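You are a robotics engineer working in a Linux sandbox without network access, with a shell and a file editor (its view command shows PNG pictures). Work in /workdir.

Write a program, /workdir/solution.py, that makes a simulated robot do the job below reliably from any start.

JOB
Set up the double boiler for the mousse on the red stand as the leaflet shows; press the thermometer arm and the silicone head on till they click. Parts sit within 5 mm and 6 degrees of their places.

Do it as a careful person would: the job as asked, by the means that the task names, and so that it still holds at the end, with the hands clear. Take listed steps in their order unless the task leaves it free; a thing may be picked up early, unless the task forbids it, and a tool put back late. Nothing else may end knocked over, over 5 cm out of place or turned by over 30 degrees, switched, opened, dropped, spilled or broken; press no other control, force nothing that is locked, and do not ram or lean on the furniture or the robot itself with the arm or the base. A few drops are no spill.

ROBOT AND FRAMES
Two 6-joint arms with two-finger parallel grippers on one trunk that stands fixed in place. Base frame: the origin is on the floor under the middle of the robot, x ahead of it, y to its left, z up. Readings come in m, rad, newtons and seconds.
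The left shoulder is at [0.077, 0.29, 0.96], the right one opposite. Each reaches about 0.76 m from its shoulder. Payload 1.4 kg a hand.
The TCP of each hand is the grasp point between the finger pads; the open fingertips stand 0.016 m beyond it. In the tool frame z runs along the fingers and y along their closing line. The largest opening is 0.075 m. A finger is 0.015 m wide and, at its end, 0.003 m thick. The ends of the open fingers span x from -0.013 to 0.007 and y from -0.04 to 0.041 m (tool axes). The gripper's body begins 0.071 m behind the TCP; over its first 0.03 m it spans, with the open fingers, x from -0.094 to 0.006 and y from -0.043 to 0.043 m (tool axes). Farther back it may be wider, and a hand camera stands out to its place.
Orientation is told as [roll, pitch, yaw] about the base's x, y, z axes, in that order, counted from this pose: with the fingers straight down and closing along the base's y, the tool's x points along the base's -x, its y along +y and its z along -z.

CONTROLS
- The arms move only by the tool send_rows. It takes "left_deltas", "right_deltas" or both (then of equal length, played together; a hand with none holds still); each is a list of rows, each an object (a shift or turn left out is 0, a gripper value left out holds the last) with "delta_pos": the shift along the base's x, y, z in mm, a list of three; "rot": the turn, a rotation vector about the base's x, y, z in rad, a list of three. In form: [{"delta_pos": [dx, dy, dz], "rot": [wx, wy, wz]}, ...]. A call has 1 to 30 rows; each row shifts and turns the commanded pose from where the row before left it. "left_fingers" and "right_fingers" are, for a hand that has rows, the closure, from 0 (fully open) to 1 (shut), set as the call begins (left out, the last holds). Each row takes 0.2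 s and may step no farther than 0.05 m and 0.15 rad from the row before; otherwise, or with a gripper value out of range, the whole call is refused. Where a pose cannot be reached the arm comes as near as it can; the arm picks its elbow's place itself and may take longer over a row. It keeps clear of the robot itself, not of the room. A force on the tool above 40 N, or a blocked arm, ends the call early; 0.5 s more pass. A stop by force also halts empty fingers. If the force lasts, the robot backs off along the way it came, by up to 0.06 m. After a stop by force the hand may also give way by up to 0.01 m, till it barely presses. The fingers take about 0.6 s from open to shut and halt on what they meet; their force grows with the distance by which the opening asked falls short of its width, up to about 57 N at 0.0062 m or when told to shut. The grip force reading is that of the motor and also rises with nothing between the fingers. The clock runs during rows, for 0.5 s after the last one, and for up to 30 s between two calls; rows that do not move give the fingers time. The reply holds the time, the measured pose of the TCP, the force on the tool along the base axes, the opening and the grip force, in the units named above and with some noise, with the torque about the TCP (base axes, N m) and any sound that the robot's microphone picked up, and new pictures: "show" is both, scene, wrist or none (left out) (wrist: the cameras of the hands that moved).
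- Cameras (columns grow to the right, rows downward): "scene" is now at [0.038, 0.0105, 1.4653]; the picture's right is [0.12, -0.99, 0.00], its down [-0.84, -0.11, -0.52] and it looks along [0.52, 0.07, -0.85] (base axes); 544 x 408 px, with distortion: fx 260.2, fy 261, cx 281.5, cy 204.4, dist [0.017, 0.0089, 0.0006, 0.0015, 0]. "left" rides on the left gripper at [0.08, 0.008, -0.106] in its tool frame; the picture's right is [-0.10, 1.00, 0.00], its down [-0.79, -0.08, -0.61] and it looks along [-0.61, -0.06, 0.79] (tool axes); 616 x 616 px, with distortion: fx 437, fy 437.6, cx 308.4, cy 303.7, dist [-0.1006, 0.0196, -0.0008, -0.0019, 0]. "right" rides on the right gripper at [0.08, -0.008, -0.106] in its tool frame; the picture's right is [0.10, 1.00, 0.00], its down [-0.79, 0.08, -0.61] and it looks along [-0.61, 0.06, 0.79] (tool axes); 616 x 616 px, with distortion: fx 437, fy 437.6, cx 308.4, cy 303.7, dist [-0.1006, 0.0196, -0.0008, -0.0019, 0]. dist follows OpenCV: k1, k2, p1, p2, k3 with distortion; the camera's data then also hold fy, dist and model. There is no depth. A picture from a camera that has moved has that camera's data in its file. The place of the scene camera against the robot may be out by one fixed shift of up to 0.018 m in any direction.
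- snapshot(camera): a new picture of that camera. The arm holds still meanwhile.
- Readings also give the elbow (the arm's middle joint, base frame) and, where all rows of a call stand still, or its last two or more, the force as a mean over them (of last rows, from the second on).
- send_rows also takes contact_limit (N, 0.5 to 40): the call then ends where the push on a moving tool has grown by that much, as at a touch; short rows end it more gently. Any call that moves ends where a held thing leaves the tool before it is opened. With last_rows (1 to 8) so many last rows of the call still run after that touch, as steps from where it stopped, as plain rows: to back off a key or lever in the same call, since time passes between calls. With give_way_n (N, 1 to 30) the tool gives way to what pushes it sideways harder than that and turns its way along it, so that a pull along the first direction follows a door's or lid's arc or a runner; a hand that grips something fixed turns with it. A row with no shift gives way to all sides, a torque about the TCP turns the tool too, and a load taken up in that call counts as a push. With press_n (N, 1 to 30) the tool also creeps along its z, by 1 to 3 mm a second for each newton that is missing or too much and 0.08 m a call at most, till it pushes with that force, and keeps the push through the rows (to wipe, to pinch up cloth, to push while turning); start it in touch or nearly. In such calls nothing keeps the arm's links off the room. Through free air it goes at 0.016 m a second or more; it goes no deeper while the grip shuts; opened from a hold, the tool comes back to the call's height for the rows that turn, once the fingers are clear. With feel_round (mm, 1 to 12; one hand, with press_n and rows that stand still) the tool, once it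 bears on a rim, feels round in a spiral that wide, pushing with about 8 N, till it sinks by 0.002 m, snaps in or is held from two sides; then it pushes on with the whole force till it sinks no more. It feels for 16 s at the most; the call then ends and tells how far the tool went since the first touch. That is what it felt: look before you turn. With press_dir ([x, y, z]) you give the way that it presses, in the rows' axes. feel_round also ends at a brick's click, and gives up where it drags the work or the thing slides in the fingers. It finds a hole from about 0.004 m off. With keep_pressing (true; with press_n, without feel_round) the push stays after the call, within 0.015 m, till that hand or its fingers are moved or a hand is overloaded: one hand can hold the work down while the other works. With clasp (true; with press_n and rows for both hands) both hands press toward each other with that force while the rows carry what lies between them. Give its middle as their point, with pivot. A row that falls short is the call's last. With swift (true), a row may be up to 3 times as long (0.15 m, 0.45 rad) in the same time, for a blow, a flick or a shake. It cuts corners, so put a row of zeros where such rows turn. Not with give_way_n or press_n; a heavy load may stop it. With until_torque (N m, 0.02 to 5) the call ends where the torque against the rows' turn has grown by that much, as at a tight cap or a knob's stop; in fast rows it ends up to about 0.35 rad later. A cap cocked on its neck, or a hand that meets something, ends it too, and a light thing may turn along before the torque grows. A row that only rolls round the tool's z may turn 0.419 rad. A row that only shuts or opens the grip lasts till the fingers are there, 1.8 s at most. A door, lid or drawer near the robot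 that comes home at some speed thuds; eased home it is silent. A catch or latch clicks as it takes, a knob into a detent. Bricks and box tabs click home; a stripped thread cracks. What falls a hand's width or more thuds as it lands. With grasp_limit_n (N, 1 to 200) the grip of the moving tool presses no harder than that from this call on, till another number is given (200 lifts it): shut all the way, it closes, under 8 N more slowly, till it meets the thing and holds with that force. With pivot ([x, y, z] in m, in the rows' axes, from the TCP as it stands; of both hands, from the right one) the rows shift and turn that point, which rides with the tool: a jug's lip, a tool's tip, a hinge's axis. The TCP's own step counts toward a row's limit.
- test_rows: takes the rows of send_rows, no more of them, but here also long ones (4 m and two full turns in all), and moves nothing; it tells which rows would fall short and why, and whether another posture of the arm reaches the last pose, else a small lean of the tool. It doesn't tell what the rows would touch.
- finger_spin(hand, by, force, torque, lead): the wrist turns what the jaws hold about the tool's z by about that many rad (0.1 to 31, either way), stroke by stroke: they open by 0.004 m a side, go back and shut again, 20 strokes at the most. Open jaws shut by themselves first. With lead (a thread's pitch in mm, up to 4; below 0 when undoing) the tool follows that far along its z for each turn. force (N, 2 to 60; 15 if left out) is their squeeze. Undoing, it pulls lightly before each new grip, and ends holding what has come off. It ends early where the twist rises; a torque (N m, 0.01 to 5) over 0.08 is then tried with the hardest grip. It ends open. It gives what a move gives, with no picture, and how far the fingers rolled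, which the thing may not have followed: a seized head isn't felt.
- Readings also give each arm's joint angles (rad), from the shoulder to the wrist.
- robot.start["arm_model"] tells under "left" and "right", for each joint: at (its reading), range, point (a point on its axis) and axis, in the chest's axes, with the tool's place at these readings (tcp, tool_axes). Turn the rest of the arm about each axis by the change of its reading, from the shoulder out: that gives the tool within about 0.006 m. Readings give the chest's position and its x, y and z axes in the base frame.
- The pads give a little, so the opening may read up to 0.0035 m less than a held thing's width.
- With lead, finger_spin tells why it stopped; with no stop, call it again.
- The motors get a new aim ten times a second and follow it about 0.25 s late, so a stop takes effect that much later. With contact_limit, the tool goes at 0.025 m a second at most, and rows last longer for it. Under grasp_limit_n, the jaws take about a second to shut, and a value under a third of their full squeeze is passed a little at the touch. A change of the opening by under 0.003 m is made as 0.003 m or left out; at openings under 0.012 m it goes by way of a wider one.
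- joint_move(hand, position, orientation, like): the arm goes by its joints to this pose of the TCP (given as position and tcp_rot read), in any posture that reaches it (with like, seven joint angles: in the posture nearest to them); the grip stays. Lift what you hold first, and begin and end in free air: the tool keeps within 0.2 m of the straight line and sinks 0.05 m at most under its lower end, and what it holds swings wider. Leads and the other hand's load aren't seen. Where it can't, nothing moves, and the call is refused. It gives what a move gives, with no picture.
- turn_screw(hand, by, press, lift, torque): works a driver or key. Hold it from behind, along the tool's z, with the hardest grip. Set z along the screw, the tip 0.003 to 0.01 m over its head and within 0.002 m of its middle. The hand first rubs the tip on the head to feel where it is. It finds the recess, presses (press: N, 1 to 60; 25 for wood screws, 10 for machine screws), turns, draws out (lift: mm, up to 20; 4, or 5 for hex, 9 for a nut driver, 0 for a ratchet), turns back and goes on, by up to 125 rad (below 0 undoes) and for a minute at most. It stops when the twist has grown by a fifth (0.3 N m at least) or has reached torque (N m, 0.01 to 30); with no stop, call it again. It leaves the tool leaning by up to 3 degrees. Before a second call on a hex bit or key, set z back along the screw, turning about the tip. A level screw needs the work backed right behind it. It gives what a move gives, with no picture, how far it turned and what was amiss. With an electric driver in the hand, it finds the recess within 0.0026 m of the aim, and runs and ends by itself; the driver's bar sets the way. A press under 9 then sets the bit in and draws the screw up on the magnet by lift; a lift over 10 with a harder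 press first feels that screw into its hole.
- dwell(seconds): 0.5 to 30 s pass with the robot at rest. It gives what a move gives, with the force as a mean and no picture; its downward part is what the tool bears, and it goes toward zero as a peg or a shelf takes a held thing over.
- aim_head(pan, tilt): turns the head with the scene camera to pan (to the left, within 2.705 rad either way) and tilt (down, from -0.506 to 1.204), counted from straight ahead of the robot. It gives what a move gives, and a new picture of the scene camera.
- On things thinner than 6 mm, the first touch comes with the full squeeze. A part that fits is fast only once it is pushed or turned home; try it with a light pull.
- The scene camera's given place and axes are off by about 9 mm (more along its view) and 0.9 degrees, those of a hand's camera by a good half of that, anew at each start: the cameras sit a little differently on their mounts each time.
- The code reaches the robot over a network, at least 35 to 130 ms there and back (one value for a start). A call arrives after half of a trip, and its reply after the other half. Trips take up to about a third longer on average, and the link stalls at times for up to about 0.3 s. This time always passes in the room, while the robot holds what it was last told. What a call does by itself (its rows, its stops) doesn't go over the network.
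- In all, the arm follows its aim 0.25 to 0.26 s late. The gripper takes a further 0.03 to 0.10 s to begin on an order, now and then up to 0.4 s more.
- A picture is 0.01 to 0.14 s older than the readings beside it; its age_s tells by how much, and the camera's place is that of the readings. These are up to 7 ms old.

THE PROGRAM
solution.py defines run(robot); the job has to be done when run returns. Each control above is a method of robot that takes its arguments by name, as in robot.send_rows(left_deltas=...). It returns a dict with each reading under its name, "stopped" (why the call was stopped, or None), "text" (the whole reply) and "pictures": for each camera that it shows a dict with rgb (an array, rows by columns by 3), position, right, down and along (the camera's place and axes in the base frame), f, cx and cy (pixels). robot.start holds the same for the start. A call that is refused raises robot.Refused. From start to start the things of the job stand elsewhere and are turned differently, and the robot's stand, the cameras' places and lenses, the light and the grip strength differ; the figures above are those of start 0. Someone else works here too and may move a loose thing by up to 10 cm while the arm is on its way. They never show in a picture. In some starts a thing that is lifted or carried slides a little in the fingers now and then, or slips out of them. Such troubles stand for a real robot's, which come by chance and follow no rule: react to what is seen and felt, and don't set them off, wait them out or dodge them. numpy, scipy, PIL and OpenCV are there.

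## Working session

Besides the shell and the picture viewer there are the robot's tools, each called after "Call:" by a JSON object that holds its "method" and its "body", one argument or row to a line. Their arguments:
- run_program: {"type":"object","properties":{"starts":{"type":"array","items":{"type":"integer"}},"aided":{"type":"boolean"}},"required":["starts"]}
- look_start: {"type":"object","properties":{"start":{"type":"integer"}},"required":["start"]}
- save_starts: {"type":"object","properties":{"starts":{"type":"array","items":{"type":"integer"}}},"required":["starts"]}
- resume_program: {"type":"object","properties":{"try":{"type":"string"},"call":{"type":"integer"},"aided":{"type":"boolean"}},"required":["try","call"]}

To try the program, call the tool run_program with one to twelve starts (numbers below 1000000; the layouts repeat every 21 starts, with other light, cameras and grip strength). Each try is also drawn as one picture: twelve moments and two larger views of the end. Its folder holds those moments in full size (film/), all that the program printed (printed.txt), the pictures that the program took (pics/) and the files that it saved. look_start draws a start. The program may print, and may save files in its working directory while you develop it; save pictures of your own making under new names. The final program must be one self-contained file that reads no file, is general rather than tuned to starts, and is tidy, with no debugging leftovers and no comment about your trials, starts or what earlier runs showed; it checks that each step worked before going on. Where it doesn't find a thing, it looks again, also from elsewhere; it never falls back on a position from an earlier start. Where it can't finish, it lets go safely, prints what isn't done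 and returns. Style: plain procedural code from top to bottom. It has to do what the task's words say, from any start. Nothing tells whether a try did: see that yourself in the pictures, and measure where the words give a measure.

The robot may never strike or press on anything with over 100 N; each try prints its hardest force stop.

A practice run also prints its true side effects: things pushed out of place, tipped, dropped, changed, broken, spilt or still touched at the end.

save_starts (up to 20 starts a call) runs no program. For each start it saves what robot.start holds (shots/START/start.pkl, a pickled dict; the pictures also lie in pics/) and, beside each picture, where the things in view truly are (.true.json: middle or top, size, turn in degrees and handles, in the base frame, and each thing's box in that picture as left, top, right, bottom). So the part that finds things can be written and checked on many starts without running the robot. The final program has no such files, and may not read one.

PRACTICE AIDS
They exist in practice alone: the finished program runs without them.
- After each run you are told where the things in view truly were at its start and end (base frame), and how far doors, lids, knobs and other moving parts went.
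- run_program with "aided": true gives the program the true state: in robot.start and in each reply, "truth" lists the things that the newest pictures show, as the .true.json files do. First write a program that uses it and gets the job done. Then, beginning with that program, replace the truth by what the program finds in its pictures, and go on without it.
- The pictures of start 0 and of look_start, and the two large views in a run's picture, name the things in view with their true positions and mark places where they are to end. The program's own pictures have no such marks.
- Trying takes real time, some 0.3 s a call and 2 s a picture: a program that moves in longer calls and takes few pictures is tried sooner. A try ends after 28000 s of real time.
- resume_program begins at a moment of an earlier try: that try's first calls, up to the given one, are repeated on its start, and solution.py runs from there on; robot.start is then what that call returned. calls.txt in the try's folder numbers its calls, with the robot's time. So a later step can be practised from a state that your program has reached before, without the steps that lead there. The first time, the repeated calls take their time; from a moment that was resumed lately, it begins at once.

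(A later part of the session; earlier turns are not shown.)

```bash
cd /workdir && cat src/30_state* src/40_vision*
```

```text
# ---------------------------------------------------------------- what is known, and how well

# An arm's 30 entries in the filter: per joint its zero, its chance error, its give under load
# and its backlash; then the shift of its camera on the mount.
ZERO, CHANCE, GIVE, BACKLASH, MOUNT = np.arange(30).reshape(5, 6)
CHANCE_SPREAD = np.array([1.0, 1.2, 1.5, 2, 2, 2]) / 1000
ARM_USUAL = np.r_[np.zeros(12), 0, 4, 4, 0, 0, 0, 2.5, 1, 0.3, 0.3, 1.2, 1.2, np.zeros(6)] / 1000
ARM_SPREAD = np.r_[17, 32, 38, 42, 22, 42, 1000 * CHANCE_SPREAD, 0.1, 3, 4, 15, 10, 10,
                   0.7, 0.7, 0.8, 1, 0.8, 0.8, 3, 3, 5.5, 6, 6, 6] / 1000
SCENE = np.arange(60, 66)
SCENE_SPREAD = np.array([8, 8, 12, 12, 12, 12]) / 1000


def new_world(robot):
    kinds = catalogue()
    w = SimpleNamespace(robot=robot, rng=np.random.default_rng(0), steps=leaflet_steps(), arms={}, things={},
                        clutter=0.15, left_limit=0.42, greys={"scene": [], "left": [], "right": []}, heard="")
    for i, hand in enumerate(SIDE):
        q = joints_for(hand, read_tool(robot.start, hand))
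        mount = inverse(read_tool(robot.start, hand)) @ read_camera(robot.start["pictures"][hand])
        w.arms[hand] = SimpleNamespace(at=30 * i, q=q, aim=q, slack=np.zeros(6), bias=np.zeros(6),
                                       friction=FRICTION.copy(), mount=mount, width=OPEN, held=None, bound=[])
    for i, name in enumerate(kinds):
        w.things[name] = SimpleNamespace(name=name, kind=kinds[name], at=66 + 6 * i + np.arange(6),
                                         pose=None, hand=None, on_stand=False, missed=False, merits=[], heading=X,
                                         seen=0, handled=False, clicked=False, puts=0)
    w.x = np.r_[ARM_USUAL, ARM_USUAL, np.zeros(6 + 6 * len(kinds))]
    w.P = np.diag(np.r_[ARM_SPREAD, ARM_SPREAD, SCENE_SPREAD, np.ones(6 * len(kinds))] ** 2)
    take_readings(w, robot.start)
    return w


def read_tool(reply, hand):
    R = Rotation.from_euler("xyz", reply[hand + "_tcp_rot"]).as_matrix()
    return frame(reply[hand + "_position"], R @ np.diag([-1.0, 1, -1]))


def read_camera(shot):
    return frame(shot["position"], Rotation.from_matrix(np.c_[shot["right"], shot["down"], shot["along"]]).as_matrix())


def take_readings(w, reply):
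    """Notes where the arms have got to; the farther an arm went, the more its chance errors are new."""
    w.heard += str(reply.get("heard", ""))
    for hand, arm in w.arms.items():
        q = joints_for(hand, read_tool(reply, hand))
        moved = np.maximum(np.abs(q - arm.q) - 0.001, 0)
        kept = np.exp(-np.minimum(moved / 0.03, 0.15) - np.linalg.norm(moved) / 0.6)
        i = arm.at + CHANCE
        w.x[i] *= kept
        w.P[i] *= kept[:, None]
        w.P[:, i] *= kept
        w.P[i, i] += (1 - kept ** 2) * CHANCE_SPREAD ** 2
        arm.slack = np.clip(arm.slack + (q - arm.q) / 0.003, -1, 1)
        arm.q, arm.width = q, reply[hand + "_width"]
    return reply


def weight_torque(hand, q):
    points, axes, T = joint_frames(hand, q)
    middles = np.vstack([(points[1:4] + points[2:5]) / 2, points[4], apply(T, [-0.04, 0, -0.09])])
    levers = np.einsum("jlk,jk->jl", middles - points[:, None], np.cross(axes, UP))
    return 9.81 * np.triu(levers, -1) @ LINK_MASS


def joint_error(w, hand, q, slack):
    x = w.x[w.arms[hand].at:]
    return x[ZERO] + x[CHANCE] + x[GIVE] * weight_torque(hand, q) - x[BACKLASH] * slack


def true_joints(w, hand):
    arm = w.arms[hand]
    return arm.q + joint_error(w, hand, arm.q, arm.slack)


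def tool_pose(w, hand):
    return forward(hand, true_joints(w, hand))


def tool_sway(w, hand):
    """How the tool moves with each entry of the filter."""
    arm = w.arms[hand]
    J = jacobian(hand, true_joints(w, hand), np.zeros(3))
    sway = np.zeros((6, len(w.x)))
    sway[:, arm.at:arm.at + 24] = np.hstack([J, J, J * weight_torque(hand, arm.q), -J * arm.slack])
    return sway


def camera_mount(w, hand):
    return w.arms[hand].mount @ twist(w.x[w.arms[hand].at + MOUNT])


def camera_pose(w, pic):
    if pic.camera == "scene":
        return pic.told @ twist(w.x[SCENE])
    return tool_pose(w, pic.camera) @ camera_mount(w, pic.camera)


def camera_sway(w, pic):
    on_hand = pic.camera in SIDE
    sway = tool_sway(w, pic.camera) if on_hand else np.zeros((6, len(w.x)))
    sway[:, w.arms[pic.camera].at + MOUNT if on_hand else SCENE] = adjoint(camera_pose(w, pic))
    return sway


def pose_of(w, thing):
    """A thing's frame in the room. It is kept against the tool that holds it or the stand that bears it."""
    if thing.hand:
        return tool_pose(w, thing.hand) @ thing.pose
    return w.things["stand"].pose @ thing.pose if thing.on_stand else thing.pose


def middle_of(w, thing):
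    return apply(pose_of(w, thing), thing.kind.middle)


def thing_sway(w, thing):
    sway = tool_sway(w, thing.hand) if thing.hand else np.zeros((6, len(w.x)))
    for moved in [thing] + [w.things["stand"]] * thing.on_stand:
        sway[:, moved.at] = adjoint(pose_of(w, moved))
    return sway


def known(w):
    return [thing for thing in w.things.values()
            if thing.pose is not None and not (thing.on_stand and w.things["stand"].pose is None)]


def doubt(T, about, axes, spread):
    """The covariance of a frame that may shift along the axes and turn round them about a point."""
    A = adjoint(inverse(T) @ frame(about, axes))
    return A @ np.diag(np.square(spread)) @ A.T


def set_pose(w, thing, T, covariance, hand=None):
    thing.pose, thing.hand, thing.on_stand, thing.missed = T, hand, False, False
    if thing.name in w.steps and not hand:
        on_stand = inverse(w.things["stand"].pose) @ T
        if (np.abs(apply(on_stand, thing.kind.middle)[:2]) < [0.08, 0.165]).all():
            thing.pose, thing.on_stand = on_stand, True
    w.P[thing.at] = 0
    w.P[:, thing.at] = 0
    loosen(w, thing, covariance)


def loosen(w, thing, covariance):
    w.P[np.ix_(thing.at, thing.at)] += covariance


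def correct(w, A, covariance, change, information):
    """The filter's step for a fit that moved a frame by `change`; A ties that frame to the entries."""
    PA = w.P @ A.T
    w.x += PA @ np.linalg.solve(covariance, change)
    w.P -= PA @ information @ np.linalg.solve(np.eye(6) + covariance @ information, PA.T)
    w.P = (w.P + w.P.T) / 2
    for thing in known(w):
        thing.pose = thing.pose @ twist(w.x[thing.at])
    w.x[SCENE[-1] + 1:] = 0


def goal_of(w, thing):
    base, T = w.steps[thing.name]
    return pose_of(w, w.things[base]) @ T


def place_error(w, thing):
    """Shift of a part's middle and its turn, against its place."""
    T = inverse(goal_of(w, thing)) @ pose_of(w, thing)
    turn = min((untwist(same)[3:] for same in T @ alike(thing)), key=np.linalg.norm)
    return np.r_[apply(T, thing.kind.middle) - thing.kind.middle, turn * [1, 1, thing.kind.turns < 10]]


def is_near(w, thing, aside, height, turn):
    error = place_error(w, thing)
    return np.linalg.norm(error[:2]) < aside and abs(error[2]) < height and np.linalg.norm(error[3:]) < turn


def sits(w, thing):
    """Whether a part is within 5 mm and 6 degrees of its place; with room to spare, unless it was put there often."""
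    share = min(0.64 + 0.12 * thing.puts, 1)
    return is_near(w, thing, 0.005 * share, 0.005 * share, np.radians(6) * share) and thing.clicked == thing.kind.clicks


# ---------------------------------------------------------------- fitting outlines to pictures

WAYS = 12
BODY_ROW = 458


def tones(rgb):
    """Brightness, redness and blueness on a log scale, so that light and shade matter little."""
    mix = np.array([[1 / 3, 1, -0.4], [1 / 3, -1, -0.4], [1 / 3, 0, 0.8]], np.float32)
    return np.log(cv2.GaussianBlur(np.asarray(rgb, np.float32), (0, 0), 0.7) + 25) @ mix


def edge_distances(image):
    """For each direction of edge, every pixel's distance to the nearest such edge; and the grain in grey levels."""
    smooth = cv2.GaussianBlur(image, (0, 0), 0.7)
    gx, gy = cv2.Sobel(smooth, -1, 1, 0) / 8, cv2.Sobel(smooth, -1, 0, 1) / 8
    xx, yy, xy = (gx * gx).sum(2), (gy * gy).sum(2), (gx * gy).sum(2)
    strength, angle = np.sqrt(xx + yy) * np.exp(smooth[..., 0]), np.arctan2(2 * xy, xx - yy) / 2
    grain = max(np.median(np.linalg.norm(image - smooth, axis=2) * np.exp(smooth[..., 0])), 0.15)
    gx, gy = [(20 * strength * f(angle) / grain).astype(np.int16) for f in (np.cos, np.sin)]
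    edge = cv2.Canny(gx, gy, 70, 115, L2gradient=True) > 0
    maps = [~(edge & (np.abs(np.cos(angle - k * np.pi / WAYS)) > np.cos(0.3))) for k in range(WAYS)]
    return np.stack([cv2.distanceTransform(m.astype(np.uint8), cv2.DIST_L2, 3) for m in maps]), grain


def study(shot, camera):
    image = tones(shot["rgb"])[:None if camera == "scene" else BODY_ROW]
    far, grain = edge_distances(image)
    return SimpleNamespace(camera=camera, image=image, far=far, grain=grain, told=read_camera(shot), dist=shot["dist"],
                           focal=np.array([shot["f"], shot["fy"]]), centre=np.array([shot["cx"], shot["cy"]]))


def photograph(w, *cameras):
    """Pictures of the scene camera or of the hands' cameras, taken at rest together with fresh readings."""
    still = {("left" if camera == "scene" else camera) + "_deltas": [{"delta_pos": [0, 0, 0]}] for camera in cameras}
    reply = take_readings(w, w.robot.send_rows(show="scene" if "scene" in cameras else "wrist", **still))
    return [study(reply["pictures"][camera], camera) for camera in cameras]


def project(pic, points):
    z = np.maximum(points[..., 2], 1e-3)
    x, y = points[..., 0] / z, points[..., 1] / z
    r = np.minimum(x * x + y * y, 3)
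    k1, k2, p1, p2 = pic.dist[:4]
    scale = 1 + r * (k1 + k2 * r)
    return np.stack([x * scale + 2 * p1 * x * y + p2 * (r + 2 * x * x),
                     y * scale + 2 * p2 * x * y + p1 * (r + 2 * y * y)], -1) * pic.focal + pic.centre


def behind(hulls, eye, points, grow, mouth=None):
    """Which points the hulls hide from the eye; a mouth (radius, height) lets it look inside."""
    hidden = np.zeros(len(points), bool)
    for faces in hulls:
        a, b = faces[:, :3] @ eye + faces[:, 3] - grow, points @ faces[:, :3].T + faces[:, 3] - grow
        i = np.flatnonzero(~((a > 0) & (b > 0)).any(1))
        share = a / (a - b[i] + 1e-12)
        hidden[i] |= np.where(a > 0, share, 0).max(1) < np.where(b[i] > 0, share, 1).min(1)
    if mouth:
        crossing = points + (eye - points) * (mouth[1] - points[:, 2:]) / (eye[2] - points[:, 2:])
        hidden &= (np.maximum(np.hypot(*points.T[:2]), np.hypot(*crossing.T[:2])) > mouth[0]) | (points[:, 2] < 0.002)
    return hidden


def blockers(w, pic, but=None):
    """The things, fingers and arms that may stand in a camera's way, in its frame."""
    to_camera = inverse(camera_pose(w, pic))
    shapes = [(thing.kind, to_camera @ pose_of(w, thing), None if but and but.kind.glass else thing.kind.mouth)
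              for thing in known(w) if thing is not but and not thing.kind.glass]
    balls = []
    for hand, arm in w.arms.items():
        shapes.append((finger_shape(round(arm.width, 3)), to_camera @ tool_pose(w, hand), None))
        if hand != pic.camera:
            balls.append(arm_balls(hand, true_joints(w, hand), tool_balls(hand, OPEN)[:23]))
    balls = np.vstack(balls)
    return shapes, np.c_[apply(to_camera, balls[:, :3]), balls[:, 3]]


def in_sight(pic, points, blocking=((), np.zeros((0, 4)))):
    pixels = project(pic, points)
    seen = (points[:, 2] > 0.02) & (pixels > 4).all(1) & (pixels < np.array(pic.image.shape[1::-1]) - 5).all(1)
    rays = unit(points)
    for shape, T, mouth in blocking[0]:
        near = seen & (np.linalg.norm(np.cross(rays, apply(T, shape.middle)), axis=1) < shape.radius + 0.06)
        seen[near] = ~behind(shape.screens, inverse(T)[:3, 3], apply(inverse(T), points[near]), 0.0007, mouth)
    middles, radii = blocking[1][:, :3], blocking[1][:, 3]
    along = rays @ middles.T
    covered = (along > 0) & (along < np.linalg.norm(points, axis=1)[:, None])
    return seen & ~(covered & ((middles ** 2).sum(1) - along ** 2 < radii ** 2)).any(1)


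def showing(shape, eye):
    """The edge samples that show from a place in the shape's frame; inner edges count for less than the outline."""
    edges = shape.edges
    toward = unit(eye - edges[:, :3])
    first, second = (toward * edges[:, 6:9]).sum(1), (toward * edges[:, 9:12]).sum(1)
    outline = (first > 0) != (second > 0)
    keep = outline | ((edges[:, 12] > 0) & (first > 0.12) & (second > 0.12))
    edges = edges[keep]
    edges[~outline[keep], 13] *= 0.4
    return edges[~behind(shape.hulls, eye, edges[:, :3], -0.0004, shape.mouth)]


def imaged(pic, edges, T):
    """Pixels, normals and lengths of edge samples, and how the pixels move with the frame."""
    points = apply(T, edges[:, :3])
    pixels = project(pic, points)
    D = np.stack([(project(pic, points + 1e-5 * T[:3, k]) - pixels) / 1e-5 for k in range(3)], -1)
    along = np.einsum("nij,nj->ni", D, edges[:, 3:6])
    moves = np.concatenate([D, np.cross(edges[:, None, :3], D)], 2)
    return pixels, unit(along) @ [[0, 1], [-1, 0]], np.linalg.norm(along, axis=1) * edges[:, 13], moves


def telling(normals, lengths, moves, covariance):
    """Shares of the samples in a score: those that alone pin some motion down count for more."""
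    J = np.einsum("ni,nij->nj", normals, moves)
    lever = lengths * (J @ np.linalg.inv(J.T @ (J * lengths[:, None]) / 300 + np.linalg.inv(covariance)) * J).sum(1)
    return 0.6 * lengths / lengths.sum() + 0.4 * lever / lever.sum()


def rough_fit(rng, pic, edges, T, covariance):
    """Searches the likely frames for the one whose outline lies nearest to edges of the same direction."""
    pixels, normals, lengths, moves = imaged(pic, edges, T)
    k = np.searchsorted(np.cumsum(telling(normals, lengths, moves, covariance)), (np.arange(160) + 0.5) / 160)
    way = np.round(np.arctan2(normals[k, 1], normals[k, 0]) / np.pi * WAYS).astype(int) % WAYS
    L = np.linalg.cholesky(covariance)
    _, reach, modes = np.linalg.svd((moves[k] @ L).reshape(-1, 6) / np.sqrt(len(k)), full_matrices=False)
    L = L @ modes.T
    shifts = (moves[k] @ L).reshape(-1, 6).T
    tries = rng.normal(size=(int(np.clip(100 * reach[0], 300, 2000)), 6)) * (reach > reach[0] / 4)
    slack = max(reach[0] / 5, 1.5)
    while True:
        at = (pixels[k] + 0.5 + (tries @ shifts).reshape(len(tries), -1, 2)).astype(int)
        far = pic.far[way, np.clip(at[..., 1], 0, pic.far.shape[1] - 1), np.clip(at[..., 0], 0, pic.far.shape[2] - 1)]
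        score = (1 / (1 + (far / max(slack, 1.2)) ** 2)).mean(1) - 0.003 * (tries ** 2).sum(1)
        tries = np.repeat(tries[np.argsort(-score)[:30]], 12, 0)
        if slack < 0.5:
            return T @ twist(L @ tries[0])
        tries[1:] += rng.normal(size=tries[1:].shape) * np.minimum(0.6 * slack / (reach + 1e-9), 0.6)
        slack *= 0.8


def nearest_edges(pic, pixels, normals, reach):
    """How far along each normal the likeliest edge lies; far out where there is none."""
    steps = np.arange(-reach - 1, reach + 1.01, 0.5)
    profile = 0
    for aside in (-1.5, 0, 1.5):
        at = ((pixels + aside * normals @ [[0, 1], [-1, 0]])[:, None] + steps[:, None] * normals[:, None]).astype("f4")
        profile = profile + cv2.remap(pic.image, at, None, cv2.INTER_CUBIC, borderMode=cv2.BORDER_REPLICATE) / 3
    change = profile[:, 2:] - profile[:, :-2]
    slope = np.linalg.norm(change, axis=2)
    crisp = np.linalg.norm(change[:, 1:-1] - change.mean(1, keepdims=True), axis=2) * np.exp(profile[:, 2:-2, 0])
    a, b, c, steps = slope[:, :-2], slope[:, 1:-1], slope[:, 2:], steps[2:-2]
    merit = ((b >= a) & (b > c) & (crisp > 3.5 * pic.grain)) * np.sqrt(b) / (1 + (2 * steps / reach) ** 2)
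    best = np.arange(len(pixels)), merit.argmax(1)
    a, b, c = a[best], b[best], c[best]
    return np.where(merit[best] > 0, steps[best[1]] + 0.25 * (a - c) / np.minimum(a - 2 * b + c, -1e-9), 99)


def fine_fit(pic, edges, T, expected, covariance):
    """Draws an outline onto the edges beside it; gives the frame, the share that matches and what was learnt."""
    prior = np.linalg.inv(covariance)
    for reach in (4, 3, 2, 2):
        pixels, normals, lengths, moves = imaged(pic, edges, T)
        J = np.einsum("ni,nij->nj", normals, moves)
        offsets = nearest_edges(pic, pixels, normals, reach)
        step, change = np.zeros(6), untwist(inverse(expected) @ T)
        for _ in range(4):
            weighted = J.T * lengths / 10 / (1 + ((offsets - J @ step) / (0.35 * reach)) ** 2) ** 2
            step = np.linalg.solve(weighted @ J + prior, weighted @ offsets - prior @ change)
        T = T @ twist(step)
    change = untwist(inverse(expected) @ T)
    hits = np.clip(1.6 - np.abs(offsets - J @ step), 0, 1)
    by_direction = np.linalg.solve((normals.T * lengths) @ normals + np.eye(2), (normals.T * lengths * hits) @ normals)
    hits *= telling(normals, lengths, moves, covariance)
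    return SimpleNamespace(T=T, change=change, information=weighted @ J, surprise=change @ prior @ change, hits=hits,
                           pixels=pixels, match=hits.sum(), weakest=np.linalg.eigvals(by_direction).real.min())


def fit(rng, pic, shape, expected, covariance, blocking=((), np.zeros((0, 4))), tries=2, least=0.25):
    """The best fit of a shape near an expected frame (camera axes), or None if too little of it is in sight."""
    def sighted(T):
        edges = showing(shape, inverse(T)[:3, 3])
        seen = in_sight(pic, apply(T, edges[:, :3]), blocking)
        return edges[seen], edges[seen, 13].sum() / edges[:, 13].sum()

    edges, share = sighted(expected)
    if share < least:
        return None
    fits = [(fine_fit(pic, edges, expected, expected, covariance), share)]
    for _ in range(tries):
        if max(found.match for found, _ in fits) > 0.9:
            break
        T = rough_fit(rng, pic, edges, expected, covariance)
        there, share = sighted(T)
        if share > 0.7 * least:
            fits.append((fine_fit(pic, there, rough_fit(rng, pic, there, T, covariance / 9), expected, covariance), share))
    best, best.share = max(fits, key=lambda pair: pair[0].match - 0.004 * pair[0].surprise)
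    return best


def sighting(w, pic, thing, leeway=0, **options):
    """Fits a thing where the filter expects it, with more leeway if given."""
    pose, camera = pose_of(w, thing), camera_pose(w, pic)
    A = adjoint(inverse(pose)) @ (thing_sway(w, thing) - camera_sway(w, pic))
    middle = apply(pose, thing.kind.middle)
    blur = np.linalg.norm(middle - camera[:3, 3]) * 0.35 / pic.focal[0]
    axes = turn_onto(UP, unit(middle - camera[:3, 3]))
    spread = [blur, blur, blur * (2 + 0.12 / thing.kind.radius)] + [0.001 + blur / thing.kind.radius] * 3
    covariance = A @ w.P @ A.T + doubt(pose, middle, axes, spread) + leeway
    found = fit(w.rng, pic, thing.kind, inverse(camera) @ pose, covariance, blockers(w, pic, thing), **options)
    if found:
        found.A, found.covariance = A, covariance
    return found


def observe(w, pic, thing, leeway=None, **options):
    """Takes a picture's word on a thing. Gives the share of it that is in sight, below zero if it is not there.

    With leeway, the thing is taken to have moved within it if it then fits clearly better.
    """
    found = sighting(w, pic, thing, **options)
    if found is None:
        return 0
    if leeway is not None and (found.match < 0.85 or found.surprise > 15):
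        moved = sighting(w, pic, thing, leeway, **options)
        gain = 0.05 + 0.03 / moved.share - 0.004 * found.surprise
        if moved.match > max(thing.kind.match + 0.05, found.match + gain) and moved.surprise < 35:
            found = moved
            loosen(w, thing, leeway)
    if found.match < thing.kind.match or found.surprise > 35:
        return -found.share * np.clip(10 * (thing.kind.match - found.match), 0.3, 1)
    correct(w, found.A, found.covariance, found.change, found.information)
    return found.share * (found.weakest > 0.3)


def observe_fingers(w, pic):
    """Learns from the outline of the fingers how a hand's camera sits on its mount."""
    arm = w.arms[pic.camera]
    mount = camera_mount(w, pic.camera)
    A = np.zeros((6, len(w.x)))
    A[:, arm.at + MOUNT] = -adjoint(mount)
    covariance = A @ w.P @ A.T + np.diag([0.0003] * 3 + [0.006] * 3) ** 2
    found = fit(w.rng, pic, finger_shape(round(arm.width, 3)), inverse(mount), covariance, tries=8)
    if found and found.match > 0.6:
        correct(w, A, covariance, found.change, found.information)
        return True
    return False
```

```bash
cd /workdir && cat src/50_plan*
```

```text
# ---------------------------------------------------------------- keeping clear

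@lru_cache(maxsize=None)
def tool_balls(hand, width):
    """Balls (x, y, z, radius) that cover the gripper and its camera, in the tool's frame."""
    balls = [(92, 9 * SIDE[hand], -121, 23), (55, 0, -121, 9), (20, 0, -121, 9)]
    balls += [(-44, 0, z, 34) for z in (-115, -140, -166, -190)]
    balls += [(x, y, -85, 18) for x in (-81, -56, -32, -7) for y in (-35, -12, 12, 35)]
    for z in (14.3, 9, 2, -5, -13, -22, -32, -44, -58):
        front, back, inner, outer = [np.interp(z, FINGER[:, 0], column) for column in FINGER.T[1:]]
        for share in np.linspace(0, 1, int((front - back) / 12) + 3):
            r = max(1.7, (outer - inner) / 2 * (1 - 0.5 * share))
            x = front - r + share * (back - front + 2 * r)
            balls += [(x, side * (500 * width + inner + r), z, r) for side in (1, -1)]
    return np.array(balls) / 1000


def load_balls(thing, in_tool):
    return np.c_[apply(in_tool, thing.kind.points), np.zeros(len(thing.kind.points))]


def moving_balls(w, hand):
    arm = w.arms[hand]
    balls = tool_balls(hand, arm.width)
    return np.vstack([balls, load_balls(arm.held, arm.held.pose)]) if arm.held else balls


def arm_balls(hand, q, on_tool):
    """Balls that cover the arm's links, followed by those on the tool, in the room."""
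    (_, shoulder, elbow, wrist, centre, _), axes, T = joint_frames(hand, q)
    crook = elbow + rz(-SIDE[hand] * q[0]) @ ry(q[1] + q[2]) @ [-0.06, 0, 0.03]
    middles = np.vstack([np.linspace(shoulder, elbow, 6)[3:], np.linspace(crook, wrist, 6),
                         centre + 0.062 * SIDE[hand] * axes[4], apply(T, on_tool[:, :3])])
    return np.c_[middles, np.r_[[0.05] * 3, [0.042] * 7, on_tool[:, 3]]]


def gather(solids):
    frames = np.array([T for T, _ in solids])
    return frames[:, :3, :3], frames[:, None, :3, 3], np.array([sizes for _, sizes in solids]).T[:, :, None]


def distances(room, points):
    """For each solid, how far each point is from it; below zero inside."""
    axes, middles, (half_x, half_y, half_z, corner, wall, padding) = room
    local = np.abs((points - middles) @ axes)
    x, y, z = local[..., 0] - half_x + corner, local[..., 1] - half_y + corner, local[..., 2] - half_z
    flat = np.sqrt(np.maximum(x, 0) ** 2 + np.maximum(y, 0) ** 2) + np.minimum(np.maximum(x, y), 0) - corner
    flat = np.maximum(flat, -flat - wall)
    d = np.sqrt(np.maximum(flat, 0) ** 2 + np.maximum(z, 0) ** 2) + np.minimum(np.maximum(flat, z), 0)
    return d - padding


def solids_of(w, things):
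    return [(pose @ T, sizes) for thing in things for pose in [pose_of(w, thing)] for T, sizes in thing.kind.solids]


def ball_solids(balls, padding):
    return [(frame(ball[:3]), np.array([0, 0, 0, 0, 10, ball[3] + padding])) for ball in balls]


def table_solid(rise=0.0):
    return box(2000, 3000, 0, 1000 * (TABLE + rise), 1100)


def surroundings(w, hand, skip=(), sink=0.0):
    """All that a hand has to keep clear of. Flat supports count as lower by `sink`: fingertips work close to them.

    The hands stay over the stretch that the things take up, since the room to the left of it is not surveyed.
    """
    solids = solids_of(w, [thing for thing in known(w) if thing.hand != hand and thing.name not in skip])
    solids.append(table_solid(w.clutter))
    solids = [(shifted(T, -sink * UP) if min(sizes[:2]) > 0.028 and sizes[4] > 1 else T, sizes) for T, sizes in solids]
    limit = 1000 * w.left_limit
    solids += [box(520, 840, 0, 900, -100), drum(60, 0, 1600), drum(55, 0, 1010, 60, 300), drum(55, 0, 1010, 60, -300),
               box(3000, 200, 0, 2000, 0, limit + 100), box(500, 200, 900, 1080, 0, limit + 50)]
    other = OTHER[hand]
    for q in [true_joints(w, other)] + w.arms[other].bound:
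        solids += ball_solids(arm_balls(other, q, tool_balls(other, OPEN)[:7]), 0.015)
        T, sizes = box(125, 140, -110, 28, -44)
        solids.append((forward(other, q) @ T, sizes))
    return gather(solids)


def gaps(room, hand, q, on_tool):
    balls = arm_balls(hand, q, on_tool)
    return (distances(room, balls[:, :3]) - balls[:, 3]).min(1)


def clearance(room, hand, q, on_tool):
    return gaps(room, hand, q, on_tool).min()


def joint_range(w, hand):
    """The joints' ranges in true angles."""
    error = w.x[w.arms[hand].at + ZERO] + [0, 0.02, 0.02, 0, 0, 0]
    return LOWEST + np.where(np.arange(6) == 2, np.maximum(error, 0), error), HIGHEST + error


def strain(w, hand, q):
    """A cost that grows toward the ends of the joints' ranges and is endless beyond them."""
    lowest, highest = joint_range(w, hand)
    spare = np.minimum(q - lowest, highest - q)
    cost = np.exp(-np.maximum(spare, 0) / [0.1, 0.1, 0.25, 0.08, 0.2, 0.08]) @ [2, 2, 4, 2, 2, 2]
    return np.where(spare.min(-1) > 0, cost, np.inf)


def within_range(w, hand, T):
    """Joint angles that bring the TCP to a frame's place; where the ranges forbid its turn, the tool leans."""
    lowest, highest = joint_range(w, hand)
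    exact = joints_for(hand, T)
    q = np.clip(exact, lowest, highest)
    weights = np.array([1, 1, 1, 0.03, 0.03, 0.03])
    for _ in range(0 if np.array_equal(q, exact) else 8):
        now = forward(hand, q)
        error = np.r_[T[:3, 3] - now[:3, 3], untwist(T @ inverse(now))[3:]] * weights
        J = jacobian(hand, q) * weights[:, None] * ((q > lowest) & (q < highest))
        q = np.clip(q + np.linalg.solve(J.T @ J + 1e-3 * np.eye(6), J.T @ error), lowest, highest)
    return q


def over(w, hand, T, way, height, balls):
    """A posture that has the tool off a frame by a height, or by less if that is out of reach or too close."""
    room = surroundings(w, hand)
    while True:
        q = within_range(w, hand, shifted(T, height * way))
        height -= 0.01
        if height < HOVER or w.arms[hand].held or clearance(room, hand, q, balls) > 0.012:
            return q


def route(w, hand, goal):
    """Joint angles, one set a row, that lead to the goal round all that is known; slow where the way is narrow."""
    arm = w.arms[hand]
    room, balls, start = surroundings(w, hand), moving_balls(w, hand), true_joints(w, hand)
    ends = np.array([forward(hand, q)[:3, 3] for q in (start, goal)])
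    end_gaps = np.array([gaps(room, hand, q, balls) for q in (start, goal)]) - 0.003
    level = arm.held.pose[:3, 2] if arm.held and arm.held.kind.vessel else None
    tilt = 0 if level is None else 0.15 + max(np.arccos(min(forward(hand, q)[2, :3] @ level, 1)) for q in (start, goal))

    def gap_at(q, margin):
        T, gap = forward(hand, q), gaps(room, hand, q, balls)
        need = (end_gaps + 8 * margin * np.linalg.norm(T[:3, 3] - ends, axis=1, keepdims=True)).min(0)
        clear = (gap >= np.minimum(need, margin)).all()
        return gap.min() if clear and (level is None or T[2, :3] @ level > np.cos(tilt)) else None

    def leg(a, b, margin):
        rows, share = [], 0.0
        while share < 1:
            q = a + share * (b - a)
            gap = gap_at(q, margin)
            if gap is None:
                return None
            ahead = arm_balls(hand, q + 0.001 * (b - a), balls) - arm_balls(hand, q, balls)
            speed = 1000 * np.linalg.norm(ahead, axis=1).max()
            spin = np.linalg.norm(jacobian(hand, q)[3:] @ (b - a))
            share += 1 / max(speed / np.clip(0.6 * gap, 0.012, 0.045), spin / 0.13, np.abs(b - a).max() / 0.16, 1)
            rows.append(a + min(share, 1) * (b - a))
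        return rows

    for margin, count in [(0.03, 0), (0.03, 40), (0.022, 80), (0.012, 120)]:
        nodes = [start, goal]
        for i in range(count):
            T = forward(hand, start + [0, 1, w.rng.random()][i % 3] * (goal - start))
            if level is not None:
                T = turned(T, turn_onto(T[:3, :3] @ level, UP), T[:3, 3])
            aside = w.rng.normal([-0.02, 0], 0.06) * min(i // 6 / 5, 1.5)
            q = within_range(w, hand, shifted(T, [*aside, w.rng.uniform(0.02, 0.2)]))
            if gap_at(q, margin) is not None:
                nodes.append(q)
        nodes = np.array(nodes)
        lengths = np.linalg.norm((nodes[:, None] - nodes) * [1, 1, 1, 0.6, 0.5, 0.4], axis=2) + 0.05
        legs = {}
        while len(legs) < 250:
            before = dijkstra(lengths, indices=0, return_predecessors=True)[1]
            if before[1] < 0:
                break
            pairs = [(before[1], 1)]
            while pairs[0][0]:
                pairs.insert(0, (before[pairs[0][0]], pairs[0][0]))
            for a, b in pairs:
                if (a, b) not in legs:
                    legs[a, b] = leg(nodes[a], nodes[b], margin)
                if legs[a, b] is None:
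                    lengths[a, b] = lengths[b, a] = 0
                    break
            else:
                return sum([legs[pair] for pair in pairs], [])
    raise Setback(f"no free way for the {hand} hand")


# ---------------------------------------------------------------- choosing a grip

HOVER = 0.035


def alike(thing):
    """The turns about its z that leave a thing looking the same."""
    return np.array([frame(R=rz(2 * np.pi * i / thing.kind.turns)) for i in range(thing.kind.turns)])


def raised(frames, by):
    frames = frames.copy()
    frames[..., 2, 3] += by
    return frames


def work_rooms(w, thing, later=False):
    """What each hand has to keep clear of when it handles a thing: now, or when the steps before it are done."""
    view = SimpleNamespace(**vars(w))
    view.things = {name: SimpleNamespace(**vars(other)) for name, other in w.things.items()}
    view.arms = {hand: SimpleNamespace(**{**vars(arm), "q": parked(hand)}) for hand, arm in w.arms.items()}
    for name in list(w.steps)[:list(w.steps).index(thing.name) if later else 0]:
        view.things[name].pose, view.things[name].on_stand = goal_of(view, view.things[name]), False
    return {hand: surroundings(view, hand, [thing.name], sink=0.008) for hand in SIDE}, goal_of(view, thing)


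def parked(hand):
    return joints_for(hand, frame([0.36, 0.31 * SIDE[hand], 1.06], ry(np.pi - 0.6)))


def holds(w, rooms, thing, pose, rise, choices, least=0.002):
    """For each choice of hand and grip, the best way to have the thing so at a pose: its cost and the tool's frame."""
    poses = pose @ alike(thing)
    found = {}
    for hand, i in choices:
        grip = thing.kind.grips[i]
        tools = poses @ grip.tool
        q = joints_for(hand, tools)
        costs = np.maximum(strain(w, hand, q), strain(w, hand, joints_for(hand, raised(tools, rise))))
        costs += 0.1 * q[:, 5] ** 2 + 0.3 * (q[:, 4] - np.pi / 2) ** 2 + 6 * tools[:, 2, 1] ** 2
        best = 1e3
        for k in np.argsort(costs):
            if costs[k] >= best:
                break
            gap = clearance(rooms[hand], hand, q[k], tool_balls(hand, grip.width + 0.008))
            cost = costs[k] + 10 * np.exp(-max(gap, 0) / 0.004)
            if gap > least and cost < best:
                best = cost
                found[hand, i] = SimpleNamespace(cost=cost + grip.cost / 2, pose=poses[k], gap=gap)
    return found


def cheapest(first, second):
    """The choice of hand and grip that serves best at both ends, and its cost."""
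    costs = {choice: first[choice].cost + second[choice].cost for choice in first if choice in second}
    choice = min(costs, key=costs.get, default=None)
    return choice, costs.get(choice, np.inf)


def lying(kind, rest, yaw, x, y, floor=TABLE):
    """The frame of a thing that lies on a level floor with its middle over x, y."""
    R = rz(yaw) @ ry(np.radians(rest))
    middle = R @ kind.middle
    return frame([x - middle[0], y - middle[1], floor - (kind.edges[:, :3] @ R[2]).min()], R)


def free_poses(w, thing, rest, count):
    """Poses in which a thing could be laid down on bare table, between things that stand on it."""
    others = gather(solids_of(w, [other for other in known(w) if other is not thing]))
    poses = []
    for _ in range(30 * count):
        pose = lying(thing.kind, rest, w.rng.uniform(-np.pi, np.pi), w.rng.uniform(0.25, 0.65), w.rng.uniform(-0.4, 0.45))
        points = apply(pose, thing.kind.points)
        inside = (points[:, :2] @ w.table[:, :2].T + w.table[:, 2]).max() < 0
        if inside and distances(others, points * [1, 1, 0] + TABLE * UP).min() > 0.01:
            poses.append(pose)
            if len(poses) == count:
                break
    return poses


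def all_choices(thing):
    return [(hand, i) for hand in SIDE for i in range(len(thing.kind.grips))]


def least_cost(ways):
    return min([way.cost for way in ways.values()], default=100)


def ways_to_pick(w, thing, later=False):
    rooms, pose, choices = work_rooms(w, thing, later)[0], pose_of(w, thing), all_choices(thing)
    return holds(w, rooms, thing, pose, 0.015, choices) or holds(w, rooms, thing, pose, 0, choices, -0.003)


def ways_to_put(w, thing, later=False, choices=None):
    (rooms, goal), choices = work_rooms(w, thing, later), choices or all_choices(thing)
    return (holds(w, rooms, thing, goal, thing.kind.lead + 0.01, choices)
            or holds(w, rooms, thing, goal, thing.kind.lead, choices, -0.001))


def choose_move(w, thing, early=False):
    """Hand, grip and the thing's frames at both ends: to its place if one grip serves, else to a stop on the way.

    An early move always ends at a stop. A thing that lies upside down is first turned on its side.
    """
    rooms, later = work_rooms(w, thing)[0], work_rooms(w, thing, early)[0]
    picks, puts = ways_to_pick(w, thing), ways_to_put(w, thing, early)
    if not picks or not puts:
        raise Setback(f"no grip reaches the {thing.name}" + (" in its place" if picks else ""))
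    choice, best = cheapest(picks, {} if early else puts)
    end, final, detour = puts.get(choice), True, 3
    if best > detour + 3 + least_cost(picks) + least_cost(puts):
        ranked = [sorted(ways, key=lambda c: ways[c].cost) for ways in (picks, puts)]
        for rest in thing.kind.rests[:2]:
            for pose in free_poses(w, thing, rest, 300 if best > 50 or rest == thing.kind.rests[0] else 0):
                tried = [ways[:3] + [ways[i] for i in w.rng.integers(len(ways), size=6)] for ways in ranked]
                stops = holds(w, rooms, thing, pose, 0.015, tried[0])
                first, cost = cheapest(picks, stops)
                if cost + detour < best:
                    onward = cheapest(holds(w, later, thing, pose, 0.03, tried[1], 0.006), puts)[1]
                    cost += detour + min(onward, 40 if rest == thing.kind.rests[0] else 60)
                    if cost < best:
                        choice, best, end, final = first, cost, stops[first], False
    if choice is None:
        raise Setback(f"no way to bring the {thing.name} to its place")
    return SimpleNamespace(choice=choice, hand=choice[0], grip=thing.kind.grips[choice[1]], final=final, cost=best,
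                           stop=end.pose, turn=inverse(pose_of(w, thing)) @ picks[choice].pose)


def order_chunks(w):
    """Fills the chunks' places in the order that leaves the fingers the most room."""
    names = [name for name in w.steps if name.startswith("chunk")]

    def cost(places):
        w.steps.update(zip(names, places))
        return sum(least_cost(ways_to_put(w, w.things[name], True)) ** 2 for name in names)

    w.steps.update(zip(names, min(permutations([w.steps[name] for name in names]), key=cost)))
```

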